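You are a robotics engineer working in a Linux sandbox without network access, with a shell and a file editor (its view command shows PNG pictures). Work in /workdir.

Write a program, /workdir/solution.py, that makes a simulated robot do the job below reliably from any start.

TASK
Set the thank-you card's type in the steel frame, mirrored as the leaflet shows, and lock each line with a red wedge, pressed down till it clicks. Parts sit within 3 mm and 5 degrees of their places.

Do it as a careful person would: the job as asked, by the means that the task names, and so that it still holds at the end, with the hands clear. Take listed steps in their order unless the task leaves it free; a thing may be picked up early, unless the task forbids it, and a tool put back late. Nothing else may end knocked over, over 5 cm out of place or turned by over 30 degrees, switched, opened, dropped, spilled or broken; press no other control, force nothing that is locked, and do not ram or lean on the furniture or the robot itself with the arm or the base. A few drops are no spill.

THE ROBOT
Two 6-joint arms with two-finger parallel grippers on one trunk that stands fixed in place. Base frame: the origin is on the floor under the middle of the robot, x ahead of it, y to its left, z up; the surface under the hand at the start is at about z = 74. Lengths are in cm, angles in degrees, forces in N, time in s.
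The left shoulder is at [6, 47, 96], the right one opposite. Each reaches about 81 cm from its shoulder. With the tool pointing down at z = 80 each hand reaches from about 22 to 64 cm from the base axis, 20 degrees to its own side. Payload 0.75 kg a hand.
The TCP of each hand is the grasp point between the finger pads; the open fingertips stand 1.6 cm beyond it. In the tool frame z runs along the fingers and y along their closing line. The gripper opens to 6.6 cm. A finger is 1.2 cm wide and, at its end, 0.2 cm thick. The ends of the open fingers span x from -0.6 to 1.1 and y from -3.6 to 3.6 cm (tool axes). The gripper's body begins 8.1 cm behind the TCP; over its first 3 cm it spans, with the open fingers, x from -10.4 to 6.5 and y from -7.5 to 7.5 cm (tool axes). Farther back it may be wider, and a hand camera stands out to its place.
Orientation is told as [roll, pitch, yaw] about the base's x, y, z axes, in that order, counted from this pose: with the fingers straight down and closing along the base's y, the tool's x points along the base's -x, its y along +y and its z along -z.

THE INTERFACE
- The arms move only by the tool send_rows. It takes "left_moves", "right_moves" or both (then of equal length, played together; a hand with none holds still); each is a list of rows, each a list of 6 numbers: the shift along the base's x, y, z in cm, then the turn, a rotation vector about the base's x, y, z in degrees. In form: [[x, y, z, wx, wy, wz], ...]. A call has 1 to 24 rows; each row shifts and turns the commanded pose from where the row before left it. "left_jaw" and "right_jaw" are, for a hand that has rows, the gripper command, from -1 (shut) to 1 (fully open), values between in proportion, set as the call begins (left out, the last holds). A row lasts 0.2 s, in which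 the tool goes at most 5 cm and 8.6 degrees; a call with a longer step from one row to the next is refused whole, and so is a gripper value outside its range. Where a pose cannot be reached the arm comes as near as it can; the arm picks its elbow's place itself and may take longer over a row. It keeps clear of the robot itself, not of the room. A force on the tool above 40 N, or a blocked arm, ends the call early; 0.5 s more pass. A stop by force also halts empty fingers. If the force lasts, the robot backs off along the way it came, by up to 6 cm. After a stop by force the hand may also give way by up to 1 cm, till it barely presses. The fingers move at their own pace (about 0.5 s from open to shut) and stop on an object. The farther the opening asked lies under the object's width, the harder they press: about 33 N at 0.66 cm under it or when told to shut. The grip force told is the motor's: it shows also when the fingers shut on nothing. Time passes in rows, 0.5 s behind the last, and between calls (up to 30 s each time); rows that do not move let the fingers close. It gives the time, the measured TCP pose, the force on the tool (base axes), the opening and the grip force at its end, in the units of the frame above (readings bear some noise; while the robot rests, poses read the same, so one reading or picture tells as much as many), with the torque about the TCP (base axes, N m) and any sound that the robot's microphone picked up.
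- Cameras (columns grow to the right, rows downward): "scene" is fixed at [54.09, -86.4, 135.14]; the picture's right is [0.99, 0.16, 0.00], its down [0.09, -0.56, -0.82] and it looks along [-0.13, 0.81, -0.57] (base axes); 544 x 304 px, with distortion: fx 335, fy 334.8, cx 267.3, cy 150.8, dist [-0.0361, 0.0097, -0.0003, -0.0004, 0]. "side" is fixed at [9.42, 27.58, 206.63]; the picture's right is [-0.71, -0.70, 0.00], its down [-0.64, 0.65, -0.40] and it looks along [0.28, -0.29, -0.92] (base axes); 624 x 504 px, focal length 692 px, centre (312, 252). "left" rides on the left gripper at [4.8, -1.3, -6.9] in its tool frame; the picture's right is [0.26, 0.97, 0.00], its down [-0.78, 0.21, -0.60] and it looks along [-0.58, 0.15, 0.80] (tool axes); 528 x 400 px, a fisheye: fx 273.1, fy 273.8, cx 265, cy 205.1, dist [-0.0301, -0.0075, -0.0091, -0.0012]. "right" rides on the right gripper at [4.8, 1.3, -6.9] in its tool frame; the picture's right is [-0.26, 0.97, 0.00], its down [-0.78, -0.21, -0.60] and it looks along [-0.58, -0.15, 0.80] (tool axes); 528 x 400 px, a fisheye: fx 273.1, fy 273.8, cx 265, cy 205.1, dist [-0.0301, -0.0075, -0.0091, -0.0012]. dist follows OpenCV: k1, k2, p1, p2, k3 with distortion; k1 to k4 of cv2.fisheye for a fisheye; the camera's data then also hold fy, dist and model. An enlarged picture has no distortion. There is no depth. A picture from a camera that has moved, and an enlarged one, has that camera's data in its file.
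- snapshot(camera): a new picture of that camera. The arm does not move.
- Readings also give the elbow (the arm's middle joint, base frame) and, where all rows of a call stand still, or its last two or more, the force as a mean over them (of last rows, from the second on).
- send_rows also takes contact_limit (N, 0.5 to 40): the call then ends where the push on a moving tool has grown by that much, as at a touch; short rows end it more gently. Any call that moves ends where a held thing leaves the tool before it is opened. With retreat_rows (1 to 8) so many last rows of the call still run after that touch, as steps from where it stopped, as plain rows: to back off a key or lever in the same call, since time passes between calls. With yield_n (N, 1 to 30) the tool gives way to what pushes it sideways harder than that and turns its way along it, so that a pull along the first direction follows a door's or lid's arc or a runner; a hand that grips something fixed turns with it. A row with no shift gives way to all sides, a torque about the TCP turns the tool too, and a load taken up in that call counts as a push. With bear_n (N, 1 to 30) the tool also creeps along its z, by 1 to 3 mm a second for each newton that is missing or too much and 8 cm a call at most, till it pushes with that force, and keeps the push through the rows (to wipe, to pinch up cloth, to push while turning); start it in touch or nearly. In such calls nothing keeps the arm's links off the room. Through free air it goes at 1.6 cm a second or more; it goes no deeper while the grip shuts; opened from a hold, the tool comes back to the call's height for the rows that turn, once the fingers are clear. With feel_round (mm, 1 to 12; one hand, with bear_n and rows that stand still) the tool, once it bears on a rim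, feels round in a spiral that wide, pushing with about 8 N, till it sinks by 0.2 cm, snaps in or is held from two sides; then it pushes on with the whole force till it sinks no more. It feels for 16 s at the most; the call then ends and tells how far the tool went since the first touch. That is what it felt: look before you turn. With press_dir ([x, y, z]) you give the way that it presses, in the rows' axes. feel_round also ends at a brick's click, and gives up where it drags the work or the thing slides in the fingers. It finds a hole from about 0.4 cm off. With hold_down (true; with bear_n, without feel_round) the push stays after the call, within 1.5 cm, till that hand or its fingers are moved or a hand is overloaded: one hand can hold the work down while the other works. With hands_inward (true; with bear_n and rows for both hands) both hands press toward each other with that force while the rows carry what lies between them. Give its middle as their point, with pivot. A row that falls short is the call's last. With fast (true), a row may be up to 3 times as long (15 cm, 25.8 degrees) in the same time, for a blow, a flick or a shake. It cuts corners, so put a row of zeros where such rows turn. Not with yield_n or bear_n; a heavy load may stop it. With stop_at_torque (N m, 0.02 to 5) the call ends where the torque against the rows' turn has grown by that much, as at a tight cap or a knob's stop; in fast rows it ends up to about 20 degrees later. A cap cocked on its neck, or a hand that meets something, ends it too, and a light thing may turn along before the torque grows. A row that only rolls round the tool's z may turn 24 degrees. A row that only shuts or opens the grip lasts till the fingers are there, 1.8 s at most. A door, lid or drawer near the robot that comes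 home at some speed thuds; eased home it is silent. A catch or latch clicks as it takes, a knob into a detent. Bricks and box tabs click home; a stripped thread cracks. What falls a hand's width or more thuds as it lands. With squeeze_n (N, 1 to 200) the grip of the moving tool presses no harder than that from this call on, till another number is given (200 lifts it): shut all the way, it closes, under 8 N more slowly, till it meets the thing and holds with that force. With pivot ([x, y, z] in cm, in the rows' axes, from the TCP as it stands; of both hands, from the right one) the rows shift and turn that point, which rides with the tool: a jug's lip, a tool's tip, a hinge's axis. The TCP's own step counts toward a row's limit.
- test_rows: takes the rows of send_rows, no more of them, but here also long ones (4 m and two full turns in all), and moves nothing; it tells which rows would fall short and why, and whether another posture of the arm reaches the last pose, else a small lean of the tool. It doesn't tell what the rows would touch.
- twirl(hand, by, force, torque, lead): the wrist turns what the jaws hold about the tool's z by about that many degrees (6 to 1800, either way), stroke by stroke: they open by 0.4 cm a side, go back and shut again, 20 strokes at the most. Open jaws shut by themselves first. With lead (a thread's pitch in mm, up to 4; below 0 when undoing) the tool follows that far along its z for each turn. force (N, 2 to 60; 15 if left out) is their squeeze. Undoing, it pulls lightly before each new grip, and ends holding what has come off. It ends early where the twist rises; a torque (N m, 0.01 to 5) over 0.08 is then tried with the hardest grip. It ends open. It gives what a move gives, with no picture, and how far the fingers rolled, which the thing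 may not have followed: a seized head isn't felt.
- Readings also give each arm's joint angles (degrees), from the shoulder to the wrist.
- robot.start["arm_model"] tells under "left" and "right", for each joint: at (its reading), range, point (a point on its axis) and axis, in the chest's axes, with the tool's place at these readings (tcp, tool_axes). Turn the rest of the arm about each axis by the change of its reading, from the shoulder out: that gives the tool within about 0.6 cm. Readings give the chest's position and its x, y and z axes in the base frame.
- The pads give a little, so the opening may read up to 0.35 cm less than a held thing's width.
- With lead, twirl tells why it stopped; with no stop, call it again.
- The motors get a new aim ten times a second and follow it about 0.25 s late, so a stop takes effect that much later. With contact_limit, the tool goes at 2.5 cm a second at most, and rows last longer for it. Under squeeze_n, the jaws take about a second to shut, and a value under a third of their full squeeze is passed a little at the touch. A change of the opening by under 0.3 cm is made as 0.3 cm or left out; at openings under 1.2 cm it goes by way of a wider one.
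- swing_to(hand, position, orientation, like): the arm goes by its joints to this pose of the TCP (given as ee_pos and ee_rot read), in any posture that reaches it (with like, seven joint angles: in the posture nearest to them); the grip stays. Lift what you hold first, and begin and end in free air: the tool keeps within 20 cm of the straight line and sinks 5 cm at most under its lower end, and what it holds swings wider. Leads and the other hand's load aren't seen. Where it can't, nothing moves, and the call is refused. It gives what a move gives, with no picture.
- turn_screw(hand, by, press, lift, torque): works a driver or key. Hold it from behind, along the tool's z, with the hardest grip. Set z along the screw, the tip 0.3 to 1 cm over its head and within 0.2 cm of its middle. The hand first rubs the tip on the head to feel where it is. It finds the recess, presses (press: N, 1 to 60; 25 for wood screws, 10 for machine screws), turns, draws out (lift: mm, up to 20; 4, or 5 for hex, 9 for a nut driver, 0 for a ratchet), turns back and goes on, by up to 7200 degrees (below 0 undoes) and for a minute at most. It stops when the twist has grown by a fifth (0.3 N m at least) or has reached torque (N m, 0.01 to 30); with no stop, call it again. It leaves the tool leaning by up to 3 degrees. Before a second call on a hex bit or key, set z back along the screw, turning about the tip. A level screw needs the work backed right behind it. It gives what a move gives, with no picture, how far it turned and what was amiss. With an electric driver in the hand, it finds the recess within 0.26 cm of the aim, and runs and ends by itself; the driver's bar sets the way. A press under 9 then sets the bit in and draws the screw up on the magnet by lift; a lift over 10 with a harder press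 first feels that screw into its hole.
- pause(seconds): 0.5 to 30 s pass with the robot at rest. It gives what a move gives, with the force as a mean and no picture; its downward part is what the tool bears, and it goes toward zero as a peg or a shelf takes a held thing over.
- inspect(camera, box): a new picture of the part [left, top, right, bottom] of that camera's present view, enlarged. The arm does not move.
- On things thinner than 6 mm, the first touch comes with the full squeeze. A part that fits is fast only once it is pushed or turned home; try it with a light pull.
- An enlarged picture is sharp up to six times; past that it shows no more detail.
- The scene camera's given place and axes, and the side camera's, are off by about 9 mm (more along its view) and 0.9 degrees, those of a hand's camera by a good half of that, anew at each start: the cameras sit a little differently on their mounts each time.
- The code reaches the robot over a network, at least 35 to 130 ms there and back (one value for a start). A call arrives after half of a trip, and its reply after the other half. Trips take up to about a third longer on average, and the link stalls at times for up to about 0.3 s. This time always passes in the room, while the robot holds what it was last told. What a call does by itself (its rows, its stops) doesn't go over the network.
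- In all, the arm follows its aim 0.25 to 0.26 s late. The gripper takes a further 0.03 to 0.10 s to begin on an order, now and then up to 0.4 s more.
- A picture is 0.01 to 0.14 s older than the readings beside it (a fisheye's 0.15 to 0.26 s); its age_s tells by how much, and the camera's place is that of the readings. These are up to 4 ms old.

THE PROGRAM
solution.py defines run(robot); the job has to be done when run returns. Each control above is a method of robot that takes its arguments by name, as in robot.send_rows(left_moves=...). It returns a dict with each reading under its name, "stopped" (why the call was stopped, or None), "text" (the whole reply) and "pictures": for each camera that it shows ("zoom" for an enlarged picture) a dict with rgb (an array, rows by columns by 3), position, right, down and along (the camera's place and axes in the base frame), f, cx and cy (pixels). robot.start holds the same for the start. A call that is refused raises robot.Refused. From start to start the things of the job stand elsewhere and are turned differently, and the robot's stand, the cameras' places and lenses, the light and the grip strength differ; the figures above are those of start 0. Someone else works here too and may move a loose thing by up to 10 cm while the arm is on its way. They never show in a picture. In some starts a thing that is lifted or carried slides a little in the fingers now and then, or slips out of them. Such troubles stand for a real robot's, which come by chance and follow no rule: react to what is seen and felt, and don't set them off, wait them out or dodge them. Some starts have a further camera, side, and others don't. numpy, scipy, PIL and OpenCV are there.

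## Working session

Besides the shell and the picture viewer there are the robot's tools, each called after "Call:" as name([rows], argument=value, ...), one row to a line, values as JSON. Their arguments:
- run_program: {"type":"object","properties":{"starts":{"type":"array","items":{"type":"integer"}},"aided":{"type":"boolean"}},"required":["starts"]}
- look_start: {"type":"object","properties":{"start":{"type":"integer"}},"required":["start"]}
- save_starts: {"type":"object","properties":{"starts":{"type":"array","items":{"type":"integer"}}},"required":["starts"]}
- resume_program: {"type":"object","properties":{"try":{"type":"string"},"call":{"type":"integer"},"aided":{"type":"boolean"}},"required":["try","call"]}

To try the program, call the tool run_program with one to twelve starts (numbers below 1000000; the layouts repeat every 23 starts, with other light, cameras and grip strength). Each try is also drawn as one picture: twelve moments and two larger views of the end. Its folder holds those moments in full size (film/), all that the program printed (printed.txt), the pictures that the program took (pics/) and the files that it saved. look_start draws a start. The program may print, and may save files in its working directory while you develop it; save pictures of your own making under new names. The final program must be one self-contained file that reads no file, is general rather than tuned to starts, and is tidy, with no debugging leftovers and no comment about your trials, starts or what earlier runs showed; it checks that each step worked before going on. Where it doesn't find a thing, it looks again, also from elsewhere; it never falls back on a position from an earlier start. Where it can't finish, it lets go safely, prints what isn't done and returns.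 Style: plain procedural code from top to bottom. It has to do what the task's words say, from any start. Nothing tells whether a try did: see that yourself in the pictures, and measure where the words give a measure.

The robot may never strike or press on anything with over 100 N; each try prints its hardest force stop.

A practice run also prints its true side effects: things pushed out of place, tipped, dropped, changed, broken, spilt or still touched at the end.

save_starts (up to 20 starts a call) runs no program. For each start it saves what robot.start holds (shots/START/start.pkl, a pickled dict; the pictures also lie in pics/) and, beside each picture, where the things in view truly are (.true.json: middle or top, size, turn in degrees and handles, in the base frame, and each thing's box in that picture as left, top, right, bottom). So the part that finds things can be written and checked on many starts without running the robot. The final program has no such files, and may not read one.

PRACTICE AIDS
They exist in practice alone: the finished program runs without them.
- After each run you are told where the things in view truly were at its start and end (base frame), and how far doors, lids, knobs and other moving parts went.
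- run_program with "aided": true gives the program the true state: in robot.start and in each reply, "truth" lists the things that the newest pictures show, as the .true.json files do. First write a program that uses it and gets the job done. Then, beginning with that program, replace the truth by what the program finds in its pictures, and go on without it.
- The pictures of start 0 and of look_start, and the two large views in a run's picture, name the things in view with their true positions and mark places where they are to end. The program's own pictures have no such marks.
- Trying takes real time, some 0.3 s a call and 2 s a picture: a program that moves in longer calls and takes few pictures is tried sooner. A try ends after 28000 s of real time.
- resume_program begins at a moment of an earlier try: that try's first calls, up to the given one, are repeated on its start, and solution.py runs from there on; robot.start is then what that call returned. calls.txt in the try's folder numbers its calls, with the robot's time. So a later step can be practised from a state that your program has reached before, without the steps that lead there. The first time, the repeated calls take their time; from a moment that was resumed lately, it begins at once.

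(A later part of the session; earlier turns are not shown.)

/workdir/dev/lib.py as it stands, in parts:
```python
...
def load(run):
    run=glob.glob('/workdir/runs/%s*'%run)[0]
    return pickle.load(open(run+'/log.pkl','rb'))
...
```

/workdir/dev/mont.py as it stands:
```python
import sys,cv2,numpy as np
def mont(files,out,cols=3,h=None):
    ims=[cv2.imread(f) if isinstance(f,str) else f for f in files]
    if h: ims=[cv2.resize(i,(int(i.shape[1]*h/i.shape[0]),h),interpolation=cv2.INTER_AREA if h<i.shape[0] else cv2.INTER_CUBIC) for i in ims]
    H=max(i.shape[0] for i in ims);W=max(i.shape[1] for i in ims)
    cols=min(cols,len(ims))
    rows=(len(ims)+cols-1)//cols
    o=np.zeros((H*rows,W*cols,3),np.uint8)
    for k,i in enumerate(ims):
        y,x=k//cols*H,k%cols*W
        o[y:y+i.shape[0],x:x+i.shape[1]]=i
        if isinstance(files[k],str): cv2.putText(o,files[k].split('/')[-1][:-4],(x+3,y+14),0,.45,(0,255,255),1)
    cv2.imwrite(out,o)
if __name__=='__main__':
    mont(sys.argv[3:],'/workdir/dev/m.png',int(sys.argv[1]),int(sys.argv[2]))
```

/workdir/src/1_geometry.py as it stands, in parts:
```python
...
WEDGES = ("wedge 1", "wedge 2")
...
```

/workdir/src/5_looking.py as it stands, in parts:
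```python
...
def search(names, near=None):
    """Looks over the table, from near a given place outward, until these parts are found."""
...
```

```bash
cd /workdir; python3 dev/sum.py 017 | cut -c1-230
```

```text
== 017_start13
    304 #176 v45 docked [-0.17  0.3   0.    0.    0.    0.85]
    304 #176 v45 plan T 4.49 right grip 165.00 38.00 to [35.  4.] -91.29
    319 #185 v47 held T 0.86 [-0.34  0.15  0.25  9.28  0.3  12.19]
    562 #336 v65 IN N [-0.18  0.    0.34  0.27  1.36  0.59] False
    797 #487 v82 take U 0.90 [-0.15 -0.93  0.01  0.01  0.   -0.93]
   1006 #621 v98 home [-0.72 -0.89  0.    0.    0.   -0.97]
   min shares {'frame': 0.61, 'take': 0.8, 'held': 0.64} snap after ['16', '16'] moves 9
== 017_start17
    181 #97 v25 take O 0.06 [ 0.89 -0.04 -0.    0.    0.   -0.08]
    186 #100 v26 TROUBLE move_part ('O',) O was not where it had been
    308 #166 v34 docked [-0.31 -0.17  0.    0.    0.   -0.42]
    368 #204 v39 put [ 0.13 -0.15  0.46 -0.79  0.09 -0.26]
    430 #241 v44 held A 0.47 [-0.16  0.09  0.1  -0.46  0.6   0.67]
    433 #243 v44 put [ 0.35 -0.03  1.31  0.48 -0.13 -0.51]
    501 #286 v49 put [ 0.03 -0.12  0.44 -0.57 -0.12 -0.44]
    543 #313 v52 held N 0.63 [-0.13  0.01  0.36 -0.01  0.09 -0.22]
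    566 #326 v54 held K 0.54 [-0.02 -0.   -0.08 -0.46  1.08  0.01]
    642 #370 v59 put [ 0.08 -0.13  0.45 -0.3  -0.2   0.37]
    684 #396 v62 IN flower [-0.04  0.16  0.42  0.86  0.04  0.13] False
    704 #411 v64 IN flower [-0.03  0.08  0.37  0.56  0.58  0.57] False
    722 #425 v66 IN flower [-0.03  0.1   0.45  0.51  0.64  0.61] False
    743 #442 v68 IN flower [-0.06  0.08  0.39  0.48  0.58  0.28] False
    746 #443 v68 TROUBLE set_part ('flower',) flower does not go into its slot
    753 #449 v69 put [ 0.09  0.08  0.37  0.86 -0.34  0.25]
    783 #471 v72 held flower 0.59 [-0.03  0.01  0.11  0.55  0.13 -0.11]
    852 #522 v78 IN O [-0.11  0.01  0.32  0.39  1.35  0.1 ] False
    882 #539 v80 put [ 0.27 -0.23  0.38 -0.5  -0.27 -0.22]
    922 #565 v83 IN U [ 0.03  0.06  0.4   0.6   1.4  -0.47] False
    940 #578 v85 IN U [ 0.03  0.01  0.41  0.13  1.13 -0.02] False
    962 #596 v87 IN U [ 0.02  0.07  0.43  0.4   1.14 -0.03] False
    980 #609 v89 IN U [ 0.01 -0.01  0.39  0.26  0.58 -0.37] False
    982 #610 v89 TROUBLE set_part ('U',) U does not go into its slot
    990 #616 v90 put [ 0.38  0.27  0.27  0.78 -0.67 -0.62]
   1021 #639 v93 IN U [ 0.06 -0.    0.6   0.32  0.85 -0.17] False
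   1040 #654 v95 IN U [ 0.03  0.05  0.55  0.    1.61 -0.88] False
   1058 #667 v97 IN U [ 0.04 -0.01  0.63  0.47  1.09 -0.56] False
   1076 #681 v99 IN U [ 0.05  0.06  0.62  0.55  1.11 -0.4 ] False
   1079 #682 v99 TROUBLE set_part ('U',) U does not go into its slot
   1194 #758 v109 held wedge 1 0.76 [ -0.53   0.03  -0.3    0.44 -14.23   0.15]
   1194 #758 v109 IN wedge 1 [  0.67  -0.13   0.09  -0.82 -14.45  -0.14] False
   1212 #771 v111 held wedge 1 0.83 [ 0.55 -0.02  0.47 -0.25 15.85  0.41]
   1212 #771 v111 IN wedge 1 [-0.56 -0.12  0.16 -0.56 15.99 -0.57] False
   1266 #806 v115 put [ 0.45 -0.32  0.51 -1.02 -0.31  0.52]
   1308 #830 v118 held wedge 2 0.71 [ -0.47   0.    -0.34   0.22 -13.46  -0.13]
   1308 #830 v118 IN wedge 2 [  0.54  -0.01   0.05   0.32 -13.2    0.26] False
   1313 #834 v119 held wedge 2 0.68 [ 0.51 -0.01  0.46 -0.68 14.65 -0.08]
   1327 #844 v120 held wedge 2 0.73 [ -0.47   0.03  -0.51   0.76 -13.94  -0.13]
   1327 #844 v120 IN wedge 2 [  0.48  -0.01   0.2   -0.29 -13.46  -0.07] False
   1332 #848 v121 held wedge 2 0.72 [ 0.6  -0.01  0.41  0.09 15.96  0.62]
        raise Trouble(f"the {hand} arm was stopped ({link['reading']['stopped']})")
    <run_path>.Trouble: the right arm was stopped (stopped in row 19 (right hand): the force on the tool passed its limit at 40 N (the readings are from a
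   min shares {'frame': 0.56, 'take': 0.06, 'held': 0.47} snap after ['16', '12'] moves 12
== 017_start2
    305 #172 v41 docked [-0.19  0.    0.    0.    0.    0.24]
    863 #515 v84 put [-0.03 -0.15  2.02  0.79 -0.08 -0.23]
    883 #523 v85 take wedge 2 0.29 [ 0.8   0.77 -0.09 -0.   -0.01 -0.5 ]
    883 #523 v85 TROUBLE set_part ('wedge 2',) wedge 2 was not where it had been
    979 #582 v91 home [-1.39 -0.87  0.    0.    0.   -1.32]
   min shares {'frame': 0.61, 'take': 0.29, 'held': 0.64} snap after ['12', '24'] moves 8
== 017_start21
    266 #153 v35 docked [ 0.22 -0.04  0.    0.    0.   -0.05]
    483 #298 v54 IN K [ 0.05 -0.04  0.49  0.35 -0.16 -0.04] False
    531 #331 v58 held flower 0.60 [ 0.07  0.19  0.03  0.29  0.82 -0.02]
    534 #333 v58 put [ 0.17 -0.23  0.45 -0.96 -0.4  -0.15]
    804 #503 v78 plan wedge 2 6.01 left grip -84.52 50.08 to [37.  0.] 89.33
    826 #514 v80 held wedge 2 0.75 [ -0.16   0.35   0.11 -10.84   0.54   0.58]
    911 #569 v85 home [-0.54 -0.53  0.    0.    0.   -2.  ]
   min shares {'frame': 0.62, 'take': 0.77, 'held': 0.6} snap after ['16', '24'] moves 8
== 017_start3
    260 #150 v31 docked [ 0.13 -0.09  0.    0.    0.   -0.77]
    910 #569 v82 home [-0.8  -1.18  0.    0.    0.   -3.36]
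   min shares {'frame': 0.58, 'take': 0.8, 'held': 0.66} snap after ['12', '12'] moves 10
== 017_start4
    233 #132 v28 docked [-0.28 -0.25  0.    0.    0.    0.58]
    559 #347 v55 take Y 0.04 [ 0.88  0.74  0.   -0.    0.    0.49]
    559 #347 v55 TROUBLE set_part ('Y',) Y was not where it had been
    570 #358 v56 at grip [ 0.04  0.18  0.83  0.48 -0.09  0.18]
    570 #358 v56 TROUBLE set_part ('Y',) the fingers did not get down beside Y
    737 #469 v70 IN heart [0.06 0.01 0.4  0.53 0.16 0.61] False
    754 #483 v72 IN heart [-0.08  0.01  0.45  0.15  1.11  0.47] False
    770 #496 v74 IN heart [ 0.06 -0.04  0.39  0.44  0.34  0.34] False
    786 #509 v76 IN heart [ 0.09 -0.05  0.38  0.    0.67 -0.34] False
    788 #510 v76 TROUBLE set_part ('heart',) heart does not go into its slot
    822 #537 v80 held heart 0.93 [-0.14 -0.    0.36  0.09 -0.   -0.1 ]
    985 #637 v91 home [-1.3  -0.35  0.    0.    0.   -0.38]
   min shares {'frame': 0.61, 'take': 0.04, 'held': 0.66} snap after ['16', '12'] moves 9
```

```bash
cd /workdir && cat > /tmp/a.py <<'E'
exec(open('/workdir/dev/lib.py').read())
import re
def tr(d,name):
    key={'flower':'flower block','heart':'heart block'}.get(name,'letter %s block'%name.lower()) if name not in WEDGES else 'locking wedge'
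    c=[t for t in d['truth'] if t['name']==key]
    if name in WEDGES:
        p=(d['tool']@d['held'][1])[:3,3];c=sorted(c,key=lambda t:norm(t['centre']-p))
    return c[0] if c else None
for run in ('017_start17','017_start4','017_start21','016_start8'):
    L=load(run);print(run)
    for l in open('runs/'+run+'/log.txt'):
        w=l.split()
        if len(w)>3 and w[3]=='IN':
            d=L['views'][int(w[2][1:])];t=tr(d,d['held'][0]);v=np.array(re.search(r'\[([^\]]*)\]',l).group(1).split(),float)
            f={x[0]:x[1] for x in d['fits']}
            print('  ',w[2],d['held'][0],'meas z %.2f'%v[2],'held z %.2f frame z %.2f'%(f[d['held'][0]][2,3],f['frame'][2,3]),v[3:5],t['foot_top_z'],t['tilt'])
E
python3 /tmp/a.py
```

```text
017_start17
   v37 T meas z 0.04 held z 75.27 frame z 74.64 [-0.28  0.56] [74.9, 77.3] 1
   v42 H meas z -0.06 held z 75.20 frame z 74.67 [-0.08  0.22] [74.8, 77.2] 1
   v47 A meas z 0.08 held z 75.28 frame z 74.61 [0.69 1.25] [74.9, 77.2] 1
   v52 N meas z -0.06 held z 74.98 frame z 74.43 [ 0.76 -0.16] [74.6, 77.1] 3
   v57 K meas z 0.21 held z 75.25 frame z 74.42 [0.17 0.95] [74.9, 77.3] 1
   v62 flower meas z 0.42 held z 75.41 frame z 74.39 [0.86 0.04] [74.8, 77.2] 1
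   v64 flower meas z 0.37 held z 75.36 frame z 74.40 [0.56 0.58] [74.8, 77.2] 1
   v66 flower meas z 0.45 held z 75.45 frame z 74.41 [0.51 0.64] [74.9, 77.3] 1
   v68 flower meas z 0.39 held z 75.38 frame z 74.38 [0.48 0.58] [74.8, 77.2] 1
   v72 flower meas z 0.16 held z 75.16 frame z 74.41 [0.32 0.34] [74.7, 77.1] 2
   v75 Y meas z 0.12 held z 75.16 frame z 74.45 [0.45 1.25] [74.9, 77.3] 1
   v78 O meas z 0.32 held z 75.30 frame z 74.38 [0.39 1.35] [75.0, 77.4] 1
   v83 U meas z 0.40 held z 75.38 frame z 74.37 [0.6 1.4] [75.0, 77.4] 1
   v85 U meas z 0.41 held z 75.39 frame z 74.37 [0.13 1.13] [75.0, 77.4] 1
   v87 U meas z 0.43 held z 75.39 frame z 74.34 [0.4  1.14] [75.0, 77.4] 2
   v89 U meas z 0.39 held z 75.36 frame z 74.36 [0.26 0.58] [74.9, 77.4] 2
   v93 U meas z 0.60 held z 75.58 frame z 74.37 [0.32 0.85] [75.1, 77.6] 2
   v95 U meas z 0.55 held z 75.52 frame z 74.36 [0.   1.61] [75.1, 77.6] 2
   v97 U meas z 0.63 held z 75.59 frame z 74.34 [0.47 1.09] [75.2, 77.7] 2
   v99 U meas z 0.62 held z 75.58 frame z 74.35 [0.55 1.11] [75.1, 77.7] 3
   v103 U meas z 0.30 held z 75.29 frame z 74.38 [-0.14  1.75] [74.9, 77.3] 1
   v106 heart meas z 0.30 held z 75.26 frame z 74.34 [0.36 0.75] [75.0, 77.3] 0
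   v109 wedge 1 meas z 0.09 held z 75.10 frame z 74.38 [ -0.82 -14.45] [74.9, 77.8] 0
   v111 wedge 1 meas z 0.16 held z 75.15 frame z 74.38 [-0.56 15.99] [74.6, 77.9] 12
   v113 wedge 1 meas z -0.09 held z 74.89 frame z 74.34 [0.46 1.09] [74.7, 77.7] 3
   v118 wedge 2 meas z 0.05 held z 74.98 frame z 74.29 [  0.32 -13.2 ] [74.7, 77.6] 2
   v120 wedge 2 meas z 0.20 held z 75.15 frame z 74.33 [ -0.29 -13.46] [74.8, 77.7] 1
   v122 wedge 2 meas z 0.14 held z 75.09 frame z 74.31 [-0.34  0.65] [74.7, 77.7] 3
017_start4
   v31 T meas z 0.24 held z 75.10 frame z 74.28 [0.58 0.13] [75.0, 77.3] 0
   v36 H meas z -0.07 held z 74.80 frame z 74.29 [-0.14  0.34] [74.7, 77.1] 0
   v39 A meas z -0.14 held z 74.67 frame z 74.22 [0.06 0.46] [74.6, 76.9] 0
   v44 N meas z -0.07 held z 74.73 frame z 74.19 [0.56 0.79] [74.7, 77.0] 0
   v49 K meas z 0.22 held z 74.95 frame z 74.10 [0.19 0.51] [74.8, 77.2] 1
   v54 flower meas z 0.06 held z 74.82 frame z 74.16 [-0.04  0.78] [74.7, 77.0] 0
   v59 Y meas z -0.08 held z 74.68 frame z 74.18 [-0.07  0.87] [74.7, 77.1] 0
   v62 O meas z 0.16 held z 74.87 frame z 74.13 [0.41 0.7 ] [74.9, 77.2] 1
   v67 U meas z 0.07 held z 74.83 frame z 74.16 [0.7  1.32] [74.7, 77.2] 1
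   v70 heart meas z 0.40 held z 75.05 frame z 74.04 [0.53 0.16] [75.1, 77.4] 1
   v72 heart meas z 0.45 held z 75.10 frame z 74.04 [0.15 1.11] [75.1, 77.5] 1
   v74 heart meas z 0.39 held z 75.06 frame z 74.05 [0.44 0.34] [75.1, 77.4] 1
   v76 heart meas z 0.38 held z 75.06 frame z 74.08 [0.   0.67] [75.1, 77.4] 0
   v80 heart meas z -0.07 held z 74.62 frame z 74.08 [0.19 0.16] [74.6, 77.0] 2
   v83 wedge 1 meas z 0.05 held z 74.77 frame z 74.08 [ 0.52 -0.33] [74.7, 77.5] 1
   v88 wedge 2 meas z -0.00 held z 74.68 frame z 74.04 [0.5  0.25] [74.7, 77.6] 1
017_start21
   v38 T meas z 0.07 held z 74.99 frame z 74.35 [0.21 0.51] [74.8, 77.2] 1
   v41 H meas z -0.00 held z 74.95 frame z 74.37 [-0.26  0.54] [74.8, 77.2] 1
   v44 A meas z -0.09 held z 74.77 frame z 74.28 [-0.13  1.  ] [74.7, 77.1] 1
   v49 N meas z 0.11 held z 74.95 frame z 74.24 [0.19 0.74] [74.9, 77.2] 1
   v54 K meas z 0.49 held z 75.30 frame z 74.18 [ 0.35 -0.16] [75.2, 77.5] 0
   v56 K meas z -0.08 held z 74.70 frame z 74.15 [-0.22  0.4 ] [74.6, 77.0] 0
   v61 flower meas z 0.08 held z 74.88 frame z 74.22 [-0.52 -0.08] [74.7, 77.1] 1
   v64 Y meas z 0.19 held z 75.00 frame z 74.23 [0.01 0.25] [75.0, 77.3] 0
   v67 O meas z 0.12 held z 74.88 frame z 74.18 [-0.44  1.78] [74.9, 77.3] 0
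   v72 U meas z 0.08 held z 74.87 frame z 74.18 [0.12 0.9 ] [74.7, 77.1] 1
   v75 heart meas z 0.17 held z 74.91 frame z 74.12 [0.13 1.4 ] [74.9, 77.2] 0
   v78 wedge 1 meas z 0.09 held z 74.89 frame z 74.16 [-0.38  0.32] [74.8, 77.6] 1
   v83 wedge 2 meas z -0.01 held z 74.76 frame z 74.14 [-0.18  0.69] [74.8, 77.6] 0
016_start8
   v36 T meas z -0.01 held z 74.94 frame z 74.37 [0.39 0.26] [74.6, 77.0] 0
   v39 H meas z 0.15 held z 75.12 frame z 74.38 [0.03 0.45] [74.8, 77.2] 1
   v42 A meas z 0.10 held z 75.07 frame z 74.38 [0.27 0.43] [74.8, 77.2] 0
   v47 N meas z 0.00 held z 74.93 frame z 74.32 [0.12 0.43] [74.7, 77.1] 1
   v52 K meas z 0.13 held z 75.00 frame z 74.24 [ 0.54 -0.31] [74.7, 77.1] 1
   v57 flower meas z 0.21 held z 75.14 frame z 74.33 [0.05 0.53] [74.9, 77.2] 0
   v60 Y meas z 0.52 held z 75.39 frame z 74.29 [0.27 1.03] [75.2, 77.6] 1
   v62 Y meas z 0.15 held z 75.02 frame z 74.30 [ 0.26 -0.32] [74.9, 77.3] 1
   v65 O meas z 0.06 held z 74.88 frame z 74.24 [0.67 0.37] [74.8, 77.2] 1
   v70 U meas z 0.08 held z 74.92 frame z 74.24 [0.19 0.91] [74.7, 77.2] 1
   v73 heart meas z -0.04 held z 74.77 frame z 74.18 [0.83 0.62] [74.6, 77.1] 1
   v76 wedge 1 meas z 0.13 held z 75.02 frame z 74.23 [ 0.09 -0.  ] [74.8, 77.6] 1
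   v81 wedge 2 meas z 0.07 held z 74.87 frame z 74.17 [0.02 0.66] [74.7, 77.6] 0
```

```bash
cd /workdir && wc -l src/*.py && cat src/1_geometry.py src/2_shapes.py src/3_vision.py
```

```text
  105 src/1_geometry.py
   88 src/2_shapes.py
  223 src/3_vision.py
  215 src/4_arms.py
  230 src/5_looking.py
  144 src/6_planning.py
  221 src/7_skills.py
   77 src/8_run.py
 1303 total
"""Sets the type of the thank-you card in the printing frame and locks each line with a wedge.

The hand cameras are the only eyes: every thing is found by fitting the outline of its shape to
their pictures. Lengths are in cm, angles in degrees, and a pose is a 4 x 4 matrix.
"""
import itertools

import cv2
import numpy as np
from numpy.linalg import inv, norm
from scipy.optimize import least_squares
from scipy.spatial.transform import Rotation

# ------------------------------------------------------------------------------ the job

TABLE = 74.0

# A part's axes: x along the line of type, y to the head of its glyph, z up from its foot.
PART_LENGTH = 3.6
BLOCK_HEIGHT, FACE_HEIGHT = 2.06, 2.3
WEDGE_HEIGHT, WEDGE_FOOT, WEDGE_TAPER = 2.8, 1.7, 0.6
WIDTH = {"T": 2.6, "H": 3.0, "A": 3.1, "N": 2.9, "K": 2.8, "flower": 3.0, "Y": 2.8, "O": 3.0,
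         "U": 2.7, "heart": 3.0, "L": 2.4, "E": 2.5, "wedge 1": 2.2, "wedge 2": 2.2}
WEDGES = ("wedge 1", "wedge 2")
SYMMETRIC = ("H", "N", "O", "flower") + WEDGES

# The frame's axes: x along the slots to where the lines begin, y to the handle, z up from its foot.
FRAME_LENGTH, FRAME_DEPTH, FRAME_HEIGHT, FLOOR, RAIL = 20.0, 12.55, 1.42, 0.6, 1.6
SLOT_LENGTH, SLOT_WIDTH = 16.8, 3.68
LINES = {2.84: ("T", "H", "A", "N", "K", "wedge 1"),
         -2.84: ("flower", "Y", "O", "U", "heart", "wedge 2")}

# The mirrored glyphs as seen from above: strokes by their points, and discs as (x, y, radius).
STROKE = 0.23
ARC = np.radians(np.arange(0, 361, 20))
STROKES = {
    "T": [[(-.8, 1.2), (.8, 1.2)], [(0, 1.2), (0, -1.2)]],
    "H": [[(-1, 1.2), (-1, -1.2)], [(1, 1.2), (1, -1.2)], [(-1, 0), (1, 0)]],
    "A": [[(-1.05, -1.2), (0, 1.2), (1.05, -1.2)], [(-.7, -.48), (.7, -.48)]],
    "N": [[(-.95, 1.2), (-.95, -1.2), (.95, 1.2), (.95, -1.2)]],
    "K": [[(.9, 1.2), (.9, -1.2)], [(-.9, 1.2), (.9, -.25)], [(.3, .2), (-.9, -1.2)]],
    "Y": [[(-.9, 1.2), (0, -.05), (.9, 1.2)], [(0, -.05), (0, -1.2)]],
    "O": [[(np.cos(a), 1.2 * np.sin(a)) for a in ARC]],
    "U": [[(.85, 1.2), *((.85 * np.cos(a), -.35 - .85 * np.sin(a)) for a in ARC[:10]), (-.85, 1.2)]],
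    "L": [[(.7, 1.2), (.7, -1.2), (-.7, -1.2)]],
    "E": [[(-.75, 1.2), (.75, 1.2), (.75, -1.2), (-.75, -1.2)], [(.75, 0), (-.45, 0)]],
}
DISCS = {
    "flower": [(0, 0, .7), *((.87 * np.cos(a), .87 * np.sin(a), .38) for a in ARC[::3])],
    "heart": [(side * .53 * t, -1.25 + 1.73 * t, .62 * t) for side in (-1, 1) for t in np.linspace(.05, 1, 30)],
}

# ------------------------------------------------------------------------------ poses


def pose(shift=(0, 0, 0), turn=(0, 0, 0)):
    """The pose with this position and rotation vector."""
    result = np.eye(4)
    result[:3, :3] = cv2.Rodrigues(np.radians(turn, dtype=float))[0]
    result[:3, 3] = shift
    return result


def spin(x=0.0, y=0.0, z=0.0):
    return pose(turn=(x, y, z))


def apply(matrix, points):
    return np.asarray(points) @ matrix[:3, :3].T + matrix[:3, 3]


def difference(new, old):
    """The shift and the rotation vector, both in the outer axes, that lead from old to new."""
    turn = Rotation.from_matrix(new[:3, :3] @ old[:3, :3].T).as_rotvec(degrees=True)
    return np.r_[new[:3, 3] - old[:3, 3], turn]


def moved(old, step):
    """The inverse of difference."""
    result = pose(turn=step[3:]) @ old
    result[:3, 3] = old[:3, 3] + step[:3]
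    return result


def raised(old, height):
    return pose((0, 0, height)) @ old


def heading(matrix):
    return np.degrees(np.arctan2(matrix[1, 0] - matrix[0, 1], matrix[0, 0] + matrix[1, 1]))


def lean(matrix):
    return np.degrees(np.arccos(np.clip(matrix[2, 2], -1, 1)))


def distance(a, b):
    """How far two poses lie apart as seen from above."""
    return norm(a[:2, 3] - b[:2, 3])


def on_table(x, y, yaw=0.0):
    return pose((x, y, TABLE), (0, 0, yaw))


# ------------------------------------------------------------------------------ shapes
# A shape is a table of points on its edges. Each row holds the point, the edge's direction, the
# normals of the two faces that meet there, and the mix of colours in which the shape stands out.

WARM, DARK, PAPER, RED, GREY = range(5)
MIXES = np.float32([[1, -.6, -.4], [-.5, -.5, 0], [0, -1.5, .7], [.8, -1.2, .4]])


def loft(lower, upper, mix, hollow=False, step=0.25):
    """The edges of the convex body, or hollow, between two rings of corners."""
    lower, upper = np.array(lower, float), np.array(upper, float)
    middle = np.r_[lower, upper].mean(0)

    def normal(a, b, c):
        n = np.cross(b - a, c - a)
        return n / norm(n) * np.sign(n @ (a - middle))

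    sides = [normal(lower[i - 1], lower[i], upper[i]) * (-1 if hollow else 1) for i in range(len(lower))]
    edges = [(ring[i - 1], ring[i], normal(*ring[:3]), side)
             for ring in (lower, upper) for i, side in enumerate(sides)]
    if not hollow:
        edges += [(lower[i - 1], upper[i - 1], sides[i - 1], side) for i, side in enumerate(sides)]
    rows = []
    for a, b, first, second in edges:
        count = max(1, round(norm(b - a) / step))
        for t in (np.arange(count) + .5) / count:
            rows.append([*(a + t * (b - a)), *(b - a) / norm(b - a), *first, *second, mix])
    return np.array(rows)


def rectangle(width, length, z, x=0.0, y=0.0):
    return [(x + i * width / 2, y + j * length / 2, z) for i, j in ((-1, -1), (1, -1), (1, 1), (-1, 1))]


def glyph_picture(name):
    """The glyph at 100 pixels to the cm, with y growing downward."""
    picture = np.zeros((501, 501), np.uint8)
    for line in STROKES.get(name, ()):
        cv2.polylines(picture, [np.int32(np.round(np.array(line) * 100 + 250))], False, 1, round(200 * STROKE))
    for x, y, radius in DISCS.get(name, ()):
        cv2.circle(picture, (round(100 * x + 250), round(100 * y + 250)), round(100 * radius), 1, -1)
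    return picture


def glyph_edges(name, step=25):
    picture = glyph_picture(name)
    soft = cv2.GaussianBlur(np.float32(picture), (0, 0), 3)
    down, across = np.gradient(soft)
    rows = []
    for contour in cv2.findContours(picture, cv2.RETR_LIST, cv2.CHAIN_APPROX_NONE)[0]:
        for u, v in contour[::step, 0]:
            out = -np.array([across[v, u], down[v, u], 0]) / (np.hypot(across[v, u], down[v, u]) + 1e-9)
            for z, up in ((FACE_HEIGHT, 1), (BLOCK_HEIGHT, -1)):
                rows.append([u / 100 - 2.5, v / 100 - 2.5, z, -out[1], out[0], 0, 0, 0, up, *out,
                             RED if name == "heart" else DARK])
    return np.array(rows)


def part_corners(name):
    """The part's two end faces."""
    half, foot = WIDTH[name] / 2, WEDGE_FOOT / 2
    profile = [(half, 0), (half, BLOCK_HEIGHT)]
    if name in WEDGES:
        profile = [(foot, 0), (half, WEDGE_TAPER), (half, WEDGE_HEIGHT)]
    profile += [(-x, z) for x, z in profile[::-1]]
    return [[(x, side * PART_LENGTH / 2, z) for x, z in profile] for side in (-1, 1)]


def finger_corners(opening, side, z):
    """A finger's cross-section in the tool's axes; its tip is at z = 1.6."""
    back = 1.6 - z
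    thickness = .18 + .335 * back
    return rectangle(1 + .555 * back, thickness, z, .15 - .075 * back,
                     side * (opening / 2 + .097 * back + thickness / 2))


def placed(shape, where):
    return np.c_[apply(where, shape[:, :3]), (shape[:, 3:12].reshape(-1, 3) @ where[:3, :3].T).reshape(-1, 9), shape[:, 12]]


GLYPHS = {name: glyph_edges(name, 50) for name in WIDTH if name not in WEDGES}
SHAPES = {name: np.r_[loft(*part_corners(name), WARM), glyph_edges(name)] if name in GLYPHS
          else loft(*part_corners(name), RED) for name in WIDTH}
FRAME_SHAPE = np.concatenate(
    [loft(*(rectangle(FRAME_LENGTH, FRAME_DEPTH, z) for z in (FLOOR, FRAME_HEIGHT)), GREY, step=.4)]
    + [loft(*(rectangle(SLOT_LENGTH, SLOT_WIDTH, z, y=y) for z in (FLOOR, FRAME_HEIGHT)), PAPER, True, .4)
       for y in LINES])

# ------------------------------------------------------------------------------ fitting outlines
# A view is a hand camera's picture, with "camera" (its pose), "mixes" and "hidden" added.


def project(view, points):
    """The fisheye's pixels for points in the camera's axes."""
    off_axis = np.hypot(points[..., 0], points[..., 1]) + 1e-9
    angle = np.minimum(np.arctan2(off_axis, points[..., 2]), 1.25)
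    scale = angle * np.polyval([*view["dist"][::-1], 1], angle ** 2) / off_axis
    return points[..., :2] * scale[..., None] * (view["f"], view["fy"]) + (view["cx"], view["cy"])


def pixels(view, points):
    return project(view, apply(inv(view["camera"]), points))


def sample(image, where, outside=0):
    where = np.float32(where)
    return cv2.remap(image, where[..., 0], where[..., 1], cv2.INTER_LINEAR, borderValue=outside)


def cover(view, corners, margin=3):
    """The pixels that a convex body takes up."""
    ends = np.reshape(corners, (-1, 3))
    points = np.concatenate([(1 - t) * ends[:, None] + t * ends for t in (0, .25, .5)]).reshape(-1, 3)
    hull = cv2.convexHull(np.int32(np.round(pixels(view, points))))
    mask = cv2.fillConvexPoly(np.zeros(view["rgb"].shape[:2], np.uint8), hull, 1)
    return cv2.dilate(mask, np.ones((2 * margin + 1,) * 2, np.uint8)) > 0


def outline(view, shape, where, hidden):
    """The shape's rows on its visible outline: their points, pixels, outward directions in the
    picture, and how many pixels each goes outward for a shift of the point."""
    camera = view["camera"]
    points = apply(where, shape[:, :3])
    rays = (points - camera[:3, 3]) @ where[:3, :3]
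    rows = np.flatnonzero(((shape[:, 6:9] * rays).sum(1) < 0) != ((shape[:, 9:12] * rays).sum(1) < 0))
    nudged = pixels(view, points[rows, None] + 1e-3 * np.r_[np.zeros((1, 3)), np.eye(3)])
    spots, slopes = nudged[:, 0], (nudged[:, 1:] - nudged[:, :1]) * 1e3
    along = np.einsum("ni,nij->nj", shape[rows, 3:6] @ where[:3, :3].T, slopes)
    outward = along[:, ::-1] * (1, -1) / (norm(along, axis=1, keepdims=True) + 1e-9)
    gain = np.einsum("nij,nj->ni", slopes, outward)
    sign = np.sign((gain * ((shape[rows, 6:9] + shape[rows, 9:12]) @ where[:3, :3].T)).sum(1, keepdims=True))
    u, v = np.clip(np.round(spots).astype(int), 0, np.array(hidden.shape[::-1]) - 1).T
    seen = ~hidden[v, u]
    return rows[seen], points[rows][seen], spots[seen], (outward * sign)[seen], (gain * sign)[seen]


def nearest_edges(view, spots, outward, mix, reach):
    """How far outward of each spot the best edge lies, and how strong it is."""
    steps = np.arange(-reach - 1.5, reach + 1.6, .5)
    each = np.arange(len(spots))
    profile = sample(view["mixes"], spots[:, None] + steps[:, None] * outward[:, None])[each, :, mix]
    drop, steps = profile[:, :-4] - profile[:, 4:], steps[3:-3]
    before, here, after = drop[:, :-2], drop[:, 1:-1], drop[:, 2:]
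    peaks = here * ((here >= before) & (here >= after))
    best = np.argmax(np.minimum(peaks, 25 + peaks / 4) * (1 - .5 * (steps / reach) ** 2), 1)
    before, here, after = before[each, best], here[each, best], after[each, best]
    shift = .25 * (before - after) / np.minimum(before - 2 * here + after, -1e-6)
    return steps[best] + np.clip(shift, -.5, .5), peaks[each, best]


def fit(view, shape, guess, doubt, hidden=None, reaches=(8, 6, 4, 3, 2, 2)):
    """The pose near the guess at which the shape's outline lies on the picture's edges, and the
    share of the outline that does. doubt tells how far each of the six figures may be off."""
    hidden = view["hidden"] if hidden is None else hidden
    stiffness = np.diag(4 / np.square(doubt))
    where = guess
    for reach in reaches:
        rows, points, spots, outward, gain = outline(view, shape, where, hidden)
        if len(rows) < 20:
            return guess, 0.0
        offsets, strength = nearest_edges(view, spots, outward, shape[rows, 12].astype(int), reach)
        slopes = np.c_[gain, np.radians(np.cross(points - where[:3, 3], gain))]
        strayed, step = difference(where, guess), np.zeros(6)
        for spread in (.6, .4, .3, .3):
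            weight = np.clip((strength - 3) / 15, 0, 1) / (1 + ((offsets - slopes @ step) / (spread * reach)) ** 2) ** 2
            step = np.linalg.solve(slopes.T @ (slopes * weight[:, None]) + stiffness,
                                   slopes.T @ (weight * offsets) - stiffness @ strayed)
        where = moved(where, step)
    return where, np.mean((strength > 5) / (1 + ((offsets - slopes @ step) / 1.1) ** 4))


def best_fit(view, shape, guesses, doubt, enough=.85, **options):
    """The best fit from several guesses; the first that is good enough ends the search."""
    best = None, -1
    for guess in guesses:
        best = max(best, fit(view, shape, guess, doubt, **options), key=lambda result: result[1])
        if best[1] >= enough:
            break
    return best


def around(guess, *choices):
    """The guess moved by every mix of these choices for the six figures, the nearest first."""
    steps = sorted(itertools.product(*choices, *[(0,)] * (6 - len(choices))), key=np.count_nonzero)
    return [moved(guess, np.array(step, float)) for step in steps]


# ------------------------------------------------------------------------------ finding things

CELL = 0.2
GRID = np.stack(np.meshgrid(np.arange(18, 84, CELL), np.arange(-64, 52, CELL), indexing="ij"), -1)
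STANDING = (2, 2, .6, .2, .2, 20)


def ramp(values, low, high):
    return np.clip((values - low) / (high - low), 0, 1)


def colour_maps(view):
    """How much each pixel looks like wood, a wedge, the table and steel."""
    red, green, blue = np.moveaxis(view["rgb"], 2, 0)
    warmth = (red - green) / (red + 20)
    greenness = (green - np.maximum(red, blue)) / (green + 20)
    return np.stack([ramp(red - blue, 18, 45) * ramp(warmth, .02, .1) * ramp(warmth, .46, .36),
                     ramp(warmth, .36, .46),
                     ramp(greenness, .03, .06) * ramp(green - blue, 6, 14),
                     ramp(green, 115, 85) * ramp(np.abs(red - blue) + np.abs(green - blue), 45, 25)], -1)


def from_above(view, image, height, limit=50):
    """The image laid on the grid at this height over the table; unseen cells are not numbers."""
    points = np.dstack([GRID, np.full(GRID.shape[:2], TABLE + height)])
    rays = points - view["camera"][:3, 3]
    where = pixels(view, points)
    result = sample(image, where)
    steep = -rays[..., 2] > norm(rays[..., :2], axis=2) / np.tan(np.radians(limit))
    result[(sample(np.float32(view["hidden"]), where, 1) > 0) | ~steep] = np.nan
    return result


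def stencil(picture, yaw, scale, size):
    """A picture with that many pixels to the cm, turned by yaw and laid on grid cells."""
    offsets = (np.arange(size) - size // 2) * CELL
    points = np.stack(np.meshgrid(offsets, offsets, indexing="ij"), -1) @ spin(z=yaw)[:2, :2]
    soft = cv2.GaussianBlur(np.float32(picture), (0, 0), scale * CELL / 2.5)
    return sample(soft, points * scale + len(picture) // 2)


def block_stencils():
    """For each block and yaw, the cells of its top and the pattern of bare wood on them."""
    labels, tops, patterns = [], [], []
    for name in (name for name in WIDTH if name not in WEDGES):
        glyph = glyph_picture(name)[2::4, 2::4]
        face = np.zeros_like(glyph)
        half = round(12.5 * WIDTH[name]) - 2
        face[20:105, 62 - half:63 + half] = 1
        for yaw in range(0, 180 if name in SYMMETRIC else 360, 10):
            top, wood = stencil(face, yaw, 25, 23).ravel(), 1 - stencil(glyph, yaw, 25, 23).ravel()
            top /= top.sum()
            wood -= top @ wood
            labels.append((name, yaw))
            tops.append(top)
            patterns.append(top * wood / np.sqrt(top @ wood ** 2))
    return labels, np.array(tops).T, np.array(patterns).T


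STENCIL_LABELS, STENCIL_TOPS, STENCIL_PATTERNS = block_stencils()


def find_blocks(view, colours):
    """The upright blocks in view, as (score, name, pose)."""
    light = np.minimum(.8 * view["rgb"][..., 0], view["rgb"][..., 1]) * (.3 + .7 * colours[..., 0])
    above = from_above(view, np.dstack([colours[..., :2], light]), FACE_HEIGHT - .05)
    whole = cv2.erode(np.uint8(~np.isnan(above[..., 0])), np.ones((15, 15), np.uint8), borderValue=0) > 0
    above = np.nan_to_num(above)
    cells = np.argwhere(whole & (cv2.blur(above[..., 0], (13, 13)) > .3))
    windows = np.lib.stride_tricks.sliding_window_view(np.pad(above[..., 2], 11), (23, 23))
    windows = windows[cells[:, 0], cells[:, 1]].reshape(len(cells), 23 * 23)
    spread = np.sqrt(np.maximum(windows ** 2 @ STENCIL_TOPS - (windows @ STENCIL_TOPS) ** 2, 100))
    scores = windows @ STENCIL_PATTERNS / spread
    red_middle = cv2.blur(above[..., 1], (5, 5))[cells[:, 0], cells[:, 1]] > .35
    scores *= red_middle[:, None] == [name == "heart" for name, _ in STENCIL_LABELS]
    found = []
    while len(cells) and scores.max() > .62:
        near = norm(cells - cells[scores.max(1).argmax()], axis=1) * CELL
        local, tried = scores[near < .9], {}
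        for index in np.argsort(-local.max(0))[:12]:
            name, yaw = STENCIL_LABELS[index]
            if len(tried) < 4 and not any(name == other and abs((yaw - at + 180) % 360 - 180) < 25 for other, at in tried):
                spot = GRID[tuple(cells[near < .9][local[:, index].argmax()])]
                where, share = fit(view, SHAPES[name], on_table(*spot, yaw), STANDING, reaches=(4, 3, 3, 2, 2))
                tried[name, yaw] = share, local[:, index].max(), name, where
        share, match, name, where = max(tried.values(), key=lambda entry: entry[0] + entry[1])
        if share > .65 and share + match > 1.45:
            found.append((share + match, name, where))
        cells, scores = cells[near > 2], scores[near > 2]
    return found


def find_wedges(view, colours):
    """The upright wedges in view, as (score, pose)."""
    red = from_above(view, np.ascontiguousarray(colours[..., 1]), WEDGE_HEIGHT / 2)
    count, _, stats, middles = cv2.connectedComponentsWithStats(np.uint8(np.nan_to_num(red) > .5))
    found = []
    for area, (j, i) in zip(stats[1:, 4] * CELL ** 2, middles[1:]):
        if 5.5 < area < 28:
            guesses = [on_table(*GRID[round(i), round(j)], yaw) for yaw in range(0, 180, 20)]
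            where, share = best_fit(view, SHAPES[WEDGES[0]], guesses, STANDING, enough=.95)
            if share > .75:
                found.append((share, where))
    return found


def spot_frame(view):
    """Guesses at the frame's pose from one picture alone."""
    above = np.nan_to_num(from_above(view, colour_maps(view), FRAME_HEIGHT, 60))
    steel = cv2.resize(above[..., 3] - .5 * above[..., 2], None, fx=.5, fy=.5, interpolation=cv2.INTER_AREA)
    plan = np.zeros((301, 301), np.float32)
    for depth, length, y, value in ((FRAME_DEPTH + 3, FRAME_LENGTH + 3, 0, -1), (FRAME_DEPTH, FRAME_LENGTH, 0, 1),
                                    *((SLOT_WIDTH, SLOT_LENGTH, y, -.5) for y in LINES)):
        cv2.fillConvexPoly(plan, np.int32(np.array(rectangle(length, depth, 0, y=y))[:, :2] * 10 + 150), value)
    matches = {yaw: cv2.filter2D(steel, -1, stencil(plan, yaw, 20, 73)) for yaw in range(-180, 0, 6)}
    yaw = max(matches, key=lambda key: matches[key].max())
    i, j = np.unravel_index(matches[yaw].argmax(), steel.shape)
    return around(on_table(*GRID[2 * i, 2 * j], yaw), (0, .8, -.8), (0, .8, -.8), (0, 1.5, -1.5))


def find_frame(view):
    return best_fit(view, FRAME_SHAPE, spot_frame(view), (2, 2, 2, 4, 4, 6), reaches=(10, 8, 6, 5, 4, 3, 2, 2))
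```

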